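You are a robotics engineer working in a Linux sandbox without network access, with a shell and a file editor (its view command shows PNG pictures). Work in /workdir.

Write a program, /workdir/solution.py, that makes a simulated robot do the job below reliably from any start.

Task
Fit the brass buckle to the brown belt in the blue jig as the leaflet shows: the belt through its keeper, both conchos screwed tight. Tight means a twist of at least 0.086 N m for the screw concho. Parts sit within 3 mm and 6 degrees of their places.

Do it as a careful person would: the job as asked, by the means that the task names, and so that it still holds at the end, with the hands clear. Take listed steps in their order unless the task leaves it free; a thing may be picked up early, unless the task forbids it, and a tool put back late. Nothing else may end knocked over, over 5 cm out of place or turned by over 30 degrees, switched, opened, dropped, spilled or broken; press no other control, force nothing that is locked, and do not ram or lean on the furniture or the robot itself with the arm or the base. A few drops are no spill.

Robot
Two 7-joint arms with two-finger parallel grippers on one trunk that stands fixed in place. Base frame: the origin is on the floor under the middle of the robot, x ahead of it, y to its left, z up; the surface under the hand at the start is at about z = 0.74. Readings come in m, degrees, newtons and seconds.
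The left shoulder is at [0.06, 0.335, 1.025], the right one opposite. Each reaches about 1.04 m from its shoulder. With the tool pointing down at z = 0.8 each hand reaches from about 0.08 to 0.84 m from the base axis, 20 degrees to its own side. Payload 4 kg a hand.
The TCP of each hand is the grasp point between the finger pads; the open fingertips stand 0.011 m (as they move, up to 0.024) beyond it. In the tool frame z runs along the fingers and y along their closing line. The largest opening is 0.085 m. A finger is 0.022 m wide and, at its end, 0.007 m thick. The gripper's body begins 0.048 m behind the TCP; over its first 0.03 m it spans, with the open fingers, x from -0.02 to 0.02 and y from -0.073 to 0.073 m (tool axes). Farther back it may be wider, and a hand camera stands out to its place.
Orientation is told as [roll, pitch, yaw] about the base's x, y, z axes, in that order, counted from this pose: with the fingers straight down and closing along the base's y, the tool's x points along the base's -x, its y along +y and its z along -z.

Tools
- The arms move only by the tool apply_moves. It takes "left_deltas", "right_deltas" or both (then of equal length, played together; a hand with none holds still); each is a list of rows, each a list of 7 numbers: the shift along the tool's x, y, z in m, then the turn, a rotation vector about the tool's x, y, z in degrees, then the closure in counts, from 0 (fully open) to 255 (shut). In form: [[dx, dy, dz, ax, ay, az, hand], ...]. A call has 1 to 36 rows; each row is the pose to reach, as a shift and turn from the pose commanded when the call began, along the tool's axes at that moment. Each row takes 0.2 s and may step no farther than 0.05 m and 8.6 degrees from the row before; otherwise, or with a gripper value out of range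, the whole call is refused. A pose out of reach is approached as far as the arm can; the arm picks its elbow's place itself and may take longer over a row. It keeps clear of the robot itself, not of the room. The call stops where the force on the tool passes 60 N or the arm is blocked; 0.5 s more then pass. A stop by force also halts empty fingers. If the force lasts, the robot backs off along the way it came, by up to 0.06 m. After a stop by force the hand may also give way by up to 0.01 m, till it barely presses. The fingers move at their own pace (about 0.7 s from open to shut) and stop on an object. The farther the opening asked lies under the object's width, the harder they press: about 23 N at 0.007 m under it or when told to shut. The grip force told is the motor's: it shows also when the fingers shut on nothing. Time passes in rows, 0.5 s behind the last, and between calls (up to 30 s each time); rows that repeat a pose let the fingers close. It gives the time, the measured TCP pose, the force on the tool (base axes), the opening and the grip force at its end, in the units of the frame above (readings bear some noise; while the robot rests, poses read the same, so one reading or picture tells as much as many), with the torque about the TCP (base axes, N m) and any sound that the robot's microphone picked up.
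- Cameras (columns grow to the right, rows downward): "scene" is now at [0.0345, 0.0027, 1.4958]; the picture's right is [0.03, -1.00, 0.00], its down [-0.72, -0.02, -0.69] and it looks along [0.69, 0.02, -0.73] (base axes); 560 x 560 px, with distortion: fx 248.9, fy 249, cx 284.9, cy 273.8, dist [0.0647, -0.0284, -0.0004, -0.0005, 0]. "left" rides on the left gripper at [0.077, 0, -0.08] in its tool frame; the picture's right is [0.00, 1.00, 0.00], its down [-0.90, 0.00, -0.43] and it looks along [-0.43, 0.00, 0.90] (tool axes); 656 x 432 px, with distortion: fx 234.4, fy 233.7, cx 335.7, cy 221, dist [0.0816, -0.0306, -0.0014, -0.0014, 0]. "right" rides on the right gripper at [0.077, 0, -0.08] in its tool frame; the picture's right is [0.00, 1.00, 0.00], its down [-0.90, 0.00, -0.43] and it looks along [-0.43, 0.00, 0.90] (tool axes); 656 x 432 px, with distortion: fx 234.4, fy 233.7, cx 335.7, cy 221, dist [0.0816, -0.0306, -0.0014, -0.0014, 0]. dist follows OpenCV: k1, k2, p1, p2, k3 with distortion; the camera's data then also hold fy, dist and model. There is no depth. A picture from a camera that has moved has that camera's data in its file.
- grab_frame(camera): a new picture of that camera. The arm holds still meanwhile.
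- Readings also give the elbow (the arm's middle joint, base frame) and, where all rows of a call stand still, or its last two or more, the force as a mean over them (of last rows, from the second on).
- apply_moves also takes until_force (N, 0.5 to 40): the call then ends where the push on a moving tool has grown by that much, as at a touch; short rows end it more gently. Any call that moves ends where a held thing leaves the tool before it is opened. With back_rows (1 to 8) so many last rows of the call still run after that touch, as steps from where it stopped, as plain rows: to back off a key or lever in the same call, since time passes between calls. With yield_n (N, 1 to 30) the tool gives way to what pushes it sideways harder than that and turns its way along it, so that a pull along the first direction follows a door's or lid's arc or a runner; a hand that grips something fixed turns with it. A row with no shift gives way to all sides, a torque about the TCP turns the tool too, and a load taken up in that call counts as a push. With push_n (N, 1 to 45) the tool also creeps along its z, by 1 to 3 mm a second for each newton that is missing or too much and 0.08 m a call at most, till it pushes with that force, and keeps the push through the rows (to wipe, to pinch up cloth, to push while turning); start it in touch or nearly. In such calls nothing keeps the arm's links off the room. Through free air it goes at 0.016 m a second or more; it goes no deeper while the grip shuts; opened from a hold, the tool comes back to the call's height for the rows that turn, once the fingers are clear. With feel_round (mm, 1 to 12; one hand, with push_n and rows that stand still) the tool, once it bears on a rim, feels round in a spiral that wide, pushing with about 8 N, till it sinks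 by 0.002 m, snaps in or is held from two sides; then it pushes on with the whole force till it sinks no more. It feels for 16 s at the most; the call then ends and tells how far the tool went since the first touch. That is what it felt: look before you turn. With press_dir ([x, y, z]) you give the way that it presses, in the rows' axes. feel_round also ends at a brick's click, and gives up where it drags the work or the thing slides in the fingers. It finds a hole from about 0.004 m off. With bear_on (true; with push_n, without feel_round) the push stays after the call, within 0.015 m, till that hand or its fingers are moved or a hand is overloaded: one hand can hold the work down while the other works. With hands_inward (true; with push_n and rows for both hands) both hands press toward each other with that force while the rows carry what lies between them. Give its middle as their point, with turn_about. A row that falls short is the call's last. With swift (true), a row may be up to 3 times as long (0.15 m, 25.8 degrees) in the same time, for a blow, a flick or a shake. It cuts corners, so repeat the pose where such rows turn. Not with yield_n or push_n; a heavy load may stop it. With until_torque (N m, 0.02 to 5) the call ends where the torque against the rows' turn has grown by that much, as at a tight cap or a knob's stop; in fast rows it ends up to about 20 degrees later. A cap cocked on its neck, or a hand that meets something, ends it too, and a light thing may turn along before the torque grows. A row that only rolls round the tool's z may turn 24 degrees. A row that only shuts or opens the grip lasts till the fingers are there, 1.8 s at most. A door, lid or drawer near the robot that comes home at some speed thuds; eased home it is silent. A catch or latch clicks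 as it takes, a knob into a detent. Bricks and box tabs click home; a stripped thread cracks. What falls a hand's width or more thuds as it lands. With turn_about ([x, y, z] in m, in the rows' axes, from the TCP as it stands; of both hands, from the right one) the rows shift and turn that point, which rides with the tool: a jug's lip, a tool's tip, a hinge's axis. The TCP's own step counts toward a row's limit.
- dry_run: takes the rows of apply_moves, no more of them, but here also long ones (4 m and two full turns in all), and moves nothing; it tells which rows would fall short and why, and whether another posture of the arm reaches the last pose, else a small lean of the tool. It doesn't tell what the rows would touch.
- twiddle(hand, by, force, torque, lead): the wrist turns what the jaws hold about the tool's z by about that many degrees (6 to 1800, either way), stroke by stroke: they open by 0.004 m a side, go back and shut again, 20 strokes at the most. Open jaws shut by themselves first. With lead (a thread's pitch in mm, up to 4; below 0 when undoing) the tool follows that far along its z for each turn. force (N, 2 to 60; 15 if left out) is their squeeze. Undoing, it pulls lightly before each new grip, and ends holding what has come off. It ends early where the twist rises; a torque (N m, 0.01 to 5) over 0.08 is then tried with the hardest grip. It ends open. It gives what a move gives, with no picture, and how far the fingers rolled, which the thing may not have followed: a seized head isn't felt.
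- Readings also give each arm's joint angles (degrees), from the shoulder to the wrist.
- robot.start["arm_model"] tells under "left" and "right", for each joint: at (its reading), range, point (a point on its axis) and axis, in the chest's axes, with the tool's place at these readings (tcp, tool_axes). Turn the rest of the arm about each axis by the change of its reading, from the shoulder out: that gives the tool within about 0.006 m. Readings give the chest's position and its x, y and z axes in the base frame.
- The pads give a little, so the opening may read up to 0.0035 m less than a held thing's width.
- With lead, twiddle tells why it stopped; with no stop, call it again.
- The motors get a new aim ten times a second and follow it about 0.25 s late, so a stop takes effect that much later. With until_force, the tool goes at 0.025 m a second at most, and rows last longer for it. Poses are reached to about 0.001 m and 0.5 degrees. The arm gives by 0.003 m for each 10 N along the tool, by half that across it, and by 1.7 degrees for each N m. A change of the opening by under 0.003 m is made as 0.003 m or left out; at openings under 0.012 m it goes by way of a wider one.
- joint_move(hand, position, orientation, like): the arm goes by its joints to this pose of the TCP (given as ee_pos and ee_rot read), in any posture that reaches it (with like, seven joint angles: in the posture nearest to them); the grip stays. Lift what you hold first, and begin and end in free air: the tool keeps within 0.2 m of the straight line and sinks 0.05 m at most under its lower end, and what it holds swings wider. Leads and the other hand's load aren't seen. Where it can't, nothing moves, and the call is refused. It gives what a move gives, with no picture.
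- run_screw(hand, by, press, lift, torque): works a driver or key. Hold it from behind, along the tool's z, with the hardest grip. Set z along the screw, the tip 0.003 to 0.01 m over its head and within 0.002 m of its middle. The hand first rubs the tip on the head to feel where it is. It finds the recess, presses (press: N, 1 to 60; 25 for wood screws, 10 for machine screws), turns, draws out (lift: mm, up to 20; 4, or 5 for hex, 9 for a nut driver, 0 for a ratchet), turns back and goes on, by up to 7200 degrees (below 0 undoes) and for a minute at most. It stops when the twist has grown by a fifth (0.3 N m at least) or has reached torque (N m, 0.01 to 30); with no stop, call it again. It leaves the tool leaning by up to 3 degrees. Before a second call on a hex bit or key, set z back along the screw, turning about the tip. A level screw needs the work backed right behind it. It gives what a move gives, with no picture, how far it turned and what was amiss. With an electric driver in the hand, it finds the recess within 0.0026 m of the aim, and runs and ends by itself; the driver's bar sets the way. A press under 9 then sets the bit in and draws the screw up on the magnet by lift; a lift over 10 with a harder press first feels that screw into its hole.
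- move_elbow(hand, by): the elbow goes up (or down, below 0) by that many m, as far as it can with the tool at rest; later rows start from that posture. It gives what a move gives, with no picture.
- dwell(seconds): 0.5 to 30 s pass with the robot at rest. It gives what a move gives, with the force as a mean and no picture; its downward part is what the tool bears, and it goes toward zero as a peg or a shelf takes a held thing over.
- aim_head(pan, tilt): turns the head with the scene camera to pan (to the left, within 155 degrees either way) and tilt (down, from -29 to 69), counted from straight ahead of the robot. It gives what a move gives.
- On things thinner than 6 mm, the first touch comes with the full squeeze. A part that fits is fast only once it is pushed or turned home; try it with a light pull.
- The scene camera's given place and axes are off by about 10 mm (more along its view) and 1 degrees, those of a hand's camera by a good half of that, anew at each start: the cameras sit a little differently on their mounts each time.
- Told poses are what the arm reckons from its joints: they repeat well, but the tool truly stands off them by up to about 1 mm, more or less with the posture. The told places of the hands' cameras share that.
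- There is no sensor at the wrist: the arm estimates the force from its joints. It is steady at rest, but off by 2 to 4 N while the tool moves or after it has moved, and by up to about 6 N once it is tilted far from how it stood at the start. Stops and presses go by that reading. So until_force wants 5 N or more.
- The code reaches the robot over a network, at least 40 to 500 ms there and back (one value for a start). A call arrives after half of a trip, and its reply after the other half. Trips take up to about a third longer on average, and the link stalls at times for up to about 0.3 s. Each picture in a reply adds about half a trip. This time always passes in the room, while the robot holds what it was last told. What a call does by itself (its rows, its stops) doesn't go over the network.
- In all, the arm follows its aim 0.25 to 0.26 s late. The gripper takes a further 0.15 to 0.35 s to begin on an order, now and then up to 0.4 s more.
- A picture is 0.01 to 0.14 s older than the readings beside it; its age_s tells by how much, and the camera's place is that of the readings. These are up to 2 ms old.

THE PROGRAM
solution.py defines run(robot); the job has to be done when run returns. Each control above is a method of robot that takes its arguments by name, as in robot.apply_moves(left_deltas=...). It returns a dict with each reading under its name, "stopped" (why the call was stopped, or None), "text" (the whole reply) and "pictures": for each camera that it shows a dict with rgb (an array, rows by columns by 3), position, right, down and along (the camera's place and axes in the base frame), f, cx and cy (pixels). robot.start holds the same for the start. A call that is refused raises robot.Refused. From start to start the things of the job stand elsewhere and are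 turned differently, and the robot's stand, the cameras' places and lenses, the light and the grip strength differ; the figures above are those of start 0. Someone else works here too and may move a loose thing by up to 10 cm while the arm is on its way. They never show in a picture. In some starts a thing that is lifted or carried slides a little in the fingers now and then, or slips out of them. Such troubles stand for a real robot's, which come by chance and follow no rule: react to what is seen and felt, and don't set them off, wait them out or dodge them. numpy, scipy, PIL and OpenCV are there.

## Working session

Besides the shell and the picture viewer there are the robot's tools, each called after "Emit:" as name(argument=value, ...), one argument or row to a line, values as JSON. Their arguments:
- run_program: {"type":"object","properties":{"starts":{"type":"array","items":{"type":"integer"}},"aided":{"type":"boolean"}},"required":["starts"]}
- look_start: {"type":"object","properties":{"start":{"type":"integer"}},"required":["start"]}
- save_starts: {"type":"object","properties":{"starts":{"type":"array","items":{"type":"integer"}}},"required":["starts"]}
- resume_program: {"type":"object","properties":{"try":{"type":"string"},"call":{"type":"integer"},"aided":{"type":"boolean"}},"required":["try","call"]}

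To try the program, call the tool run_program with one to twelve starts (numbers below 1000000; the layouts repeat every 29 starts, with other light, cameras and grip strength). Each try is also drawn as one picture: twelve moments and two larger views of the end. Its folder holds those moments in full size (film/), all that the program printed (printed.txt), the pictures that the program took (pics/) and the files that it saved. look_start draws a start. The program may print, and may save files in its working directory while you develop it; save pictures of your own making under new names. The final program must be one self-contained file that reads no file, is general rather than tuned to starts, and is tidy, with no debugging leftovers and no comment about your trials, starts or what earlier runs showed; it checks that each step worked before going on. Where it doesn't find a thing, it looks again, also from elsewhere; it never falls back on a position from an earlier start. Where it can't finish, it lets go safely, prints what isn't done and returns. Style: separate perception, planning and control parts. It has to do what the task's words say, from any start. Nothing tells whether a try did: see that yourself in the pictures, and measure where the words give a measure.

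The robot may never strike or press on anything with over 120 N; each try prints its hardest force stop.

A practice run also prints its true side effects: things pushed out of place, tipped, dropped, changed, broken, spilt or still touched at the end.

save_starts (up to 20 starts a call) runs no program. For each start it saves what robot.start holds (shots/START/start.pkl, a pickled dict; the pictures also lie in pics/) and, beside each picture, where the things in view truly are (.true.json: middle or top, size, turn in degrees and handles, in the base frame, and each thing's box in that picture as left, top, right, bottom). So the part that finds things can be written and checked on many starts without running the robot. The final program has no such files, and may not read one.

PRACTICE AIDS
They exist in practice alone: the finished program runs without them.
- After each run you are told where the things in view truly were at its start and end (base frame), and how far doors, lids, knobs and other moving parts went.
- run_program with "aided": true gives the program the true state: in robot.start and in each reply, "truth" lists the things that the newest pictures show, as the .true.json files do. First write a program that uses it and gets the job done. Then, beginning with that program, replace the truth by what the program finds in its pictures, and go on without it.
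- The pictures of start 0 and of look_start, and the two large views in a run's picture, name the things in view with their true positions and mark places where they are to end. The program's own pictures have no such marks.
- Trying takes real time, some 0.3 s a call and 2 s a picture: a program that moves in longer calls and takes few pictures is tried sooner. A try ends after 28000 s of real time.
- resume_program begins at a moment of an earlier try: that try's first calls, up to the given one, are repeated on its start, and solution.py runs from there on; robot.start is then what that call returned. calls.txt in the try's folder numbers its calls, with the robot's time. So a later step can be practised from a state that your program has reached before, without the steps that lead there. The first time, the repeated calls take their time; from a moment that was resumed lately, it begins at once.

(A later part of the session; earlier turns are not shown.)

Emit:
resume_program(
  try="055_start2003",
  call=105,
  aided=true,
)

```text
start 2003: the program ran to its end; ended at 408 s after 69 calls; force stops 0; side effects: none; picture: runs/059_start2003/film.png
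truly, at the start (base frame, m): brass buckle middle [0.568, 0.056, 0.744], turned -41.0 degrees; belt keeper middle [0.718, 0.087, 0.747], turned 38.0 degrees; drilled belt strap middle [0.565, -0.249, 0.773], turned -111.0 degrees; screw concho middle [0.705, -0.314, 0.758], turned -90.0 degrees; screw concho middle [0.705, -0.366, 0.758], turned -90.0 degrees; brass buckle prong middle [0.535, 0.085, 0.751], turned to -0.0 degrees (shut 0.0, open 75.0); thumb nut middle [0.605, 0.375, 0.747], turned -90.0 degrees
truly, at the end (base frame, m): brass buckle middle [0.705, -0.048, 0.764], turned -90.0 degrees; belt keeper middle [0.705, -0.138, 0.769], turned 90.0 degrees; drilled belt strap middle [0.705, -0.129, 0.797], turned -90.0 degrees; screw concho middle [0.705, -0.314, 0.758], turned -90.0 degrees; screw concho middle [0.705, -0.366, 0.758], turned -90.0 degrees; brass buckle prong middle [0.705, -0.003, 0.771], turned to -0.0 degrees (shut 0.0, open 75.0); thumb nut middle [0.605, 0.45, 0.747], turned -90.0 degrees; buckle leaflet middle [0.97, -0.009, 0.873], turned -98.0 degrees; thumb nut middle [0.605, 0.375, 0.747], turned -90.0 degrees; stop pin middle [0.68, 0.445, 0.761], turned -90.0 degrees; drive punch middle [0.77, 0.467, 0.782], turned -90.0 degrees; drive punch middle [0.77, 0.431, 0.782], turned -90.0 degrees
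truly, parts that move: brass buckle prong turns from 0 (shut) to 75 (open) degrees: -0 at the start, -0 to -0 on the way, -0 at the end
step review
buckle 1 True
keeper 1 True
belt 1 True
buckle 2 True
buckle 3 True
buckle 4 True
step move_on belt
step hunt buckle
step hunt belt
step move_on belt
belt 2 True
step review
buckle 5 True
keeper 2 True
belt 3 True
step move_on first concho
```

```bash
cd /workdir && cp final_058.py solution.py && cmp solution.py runs/058_start4021/solution.py && echo restored
```

```text
restored
```

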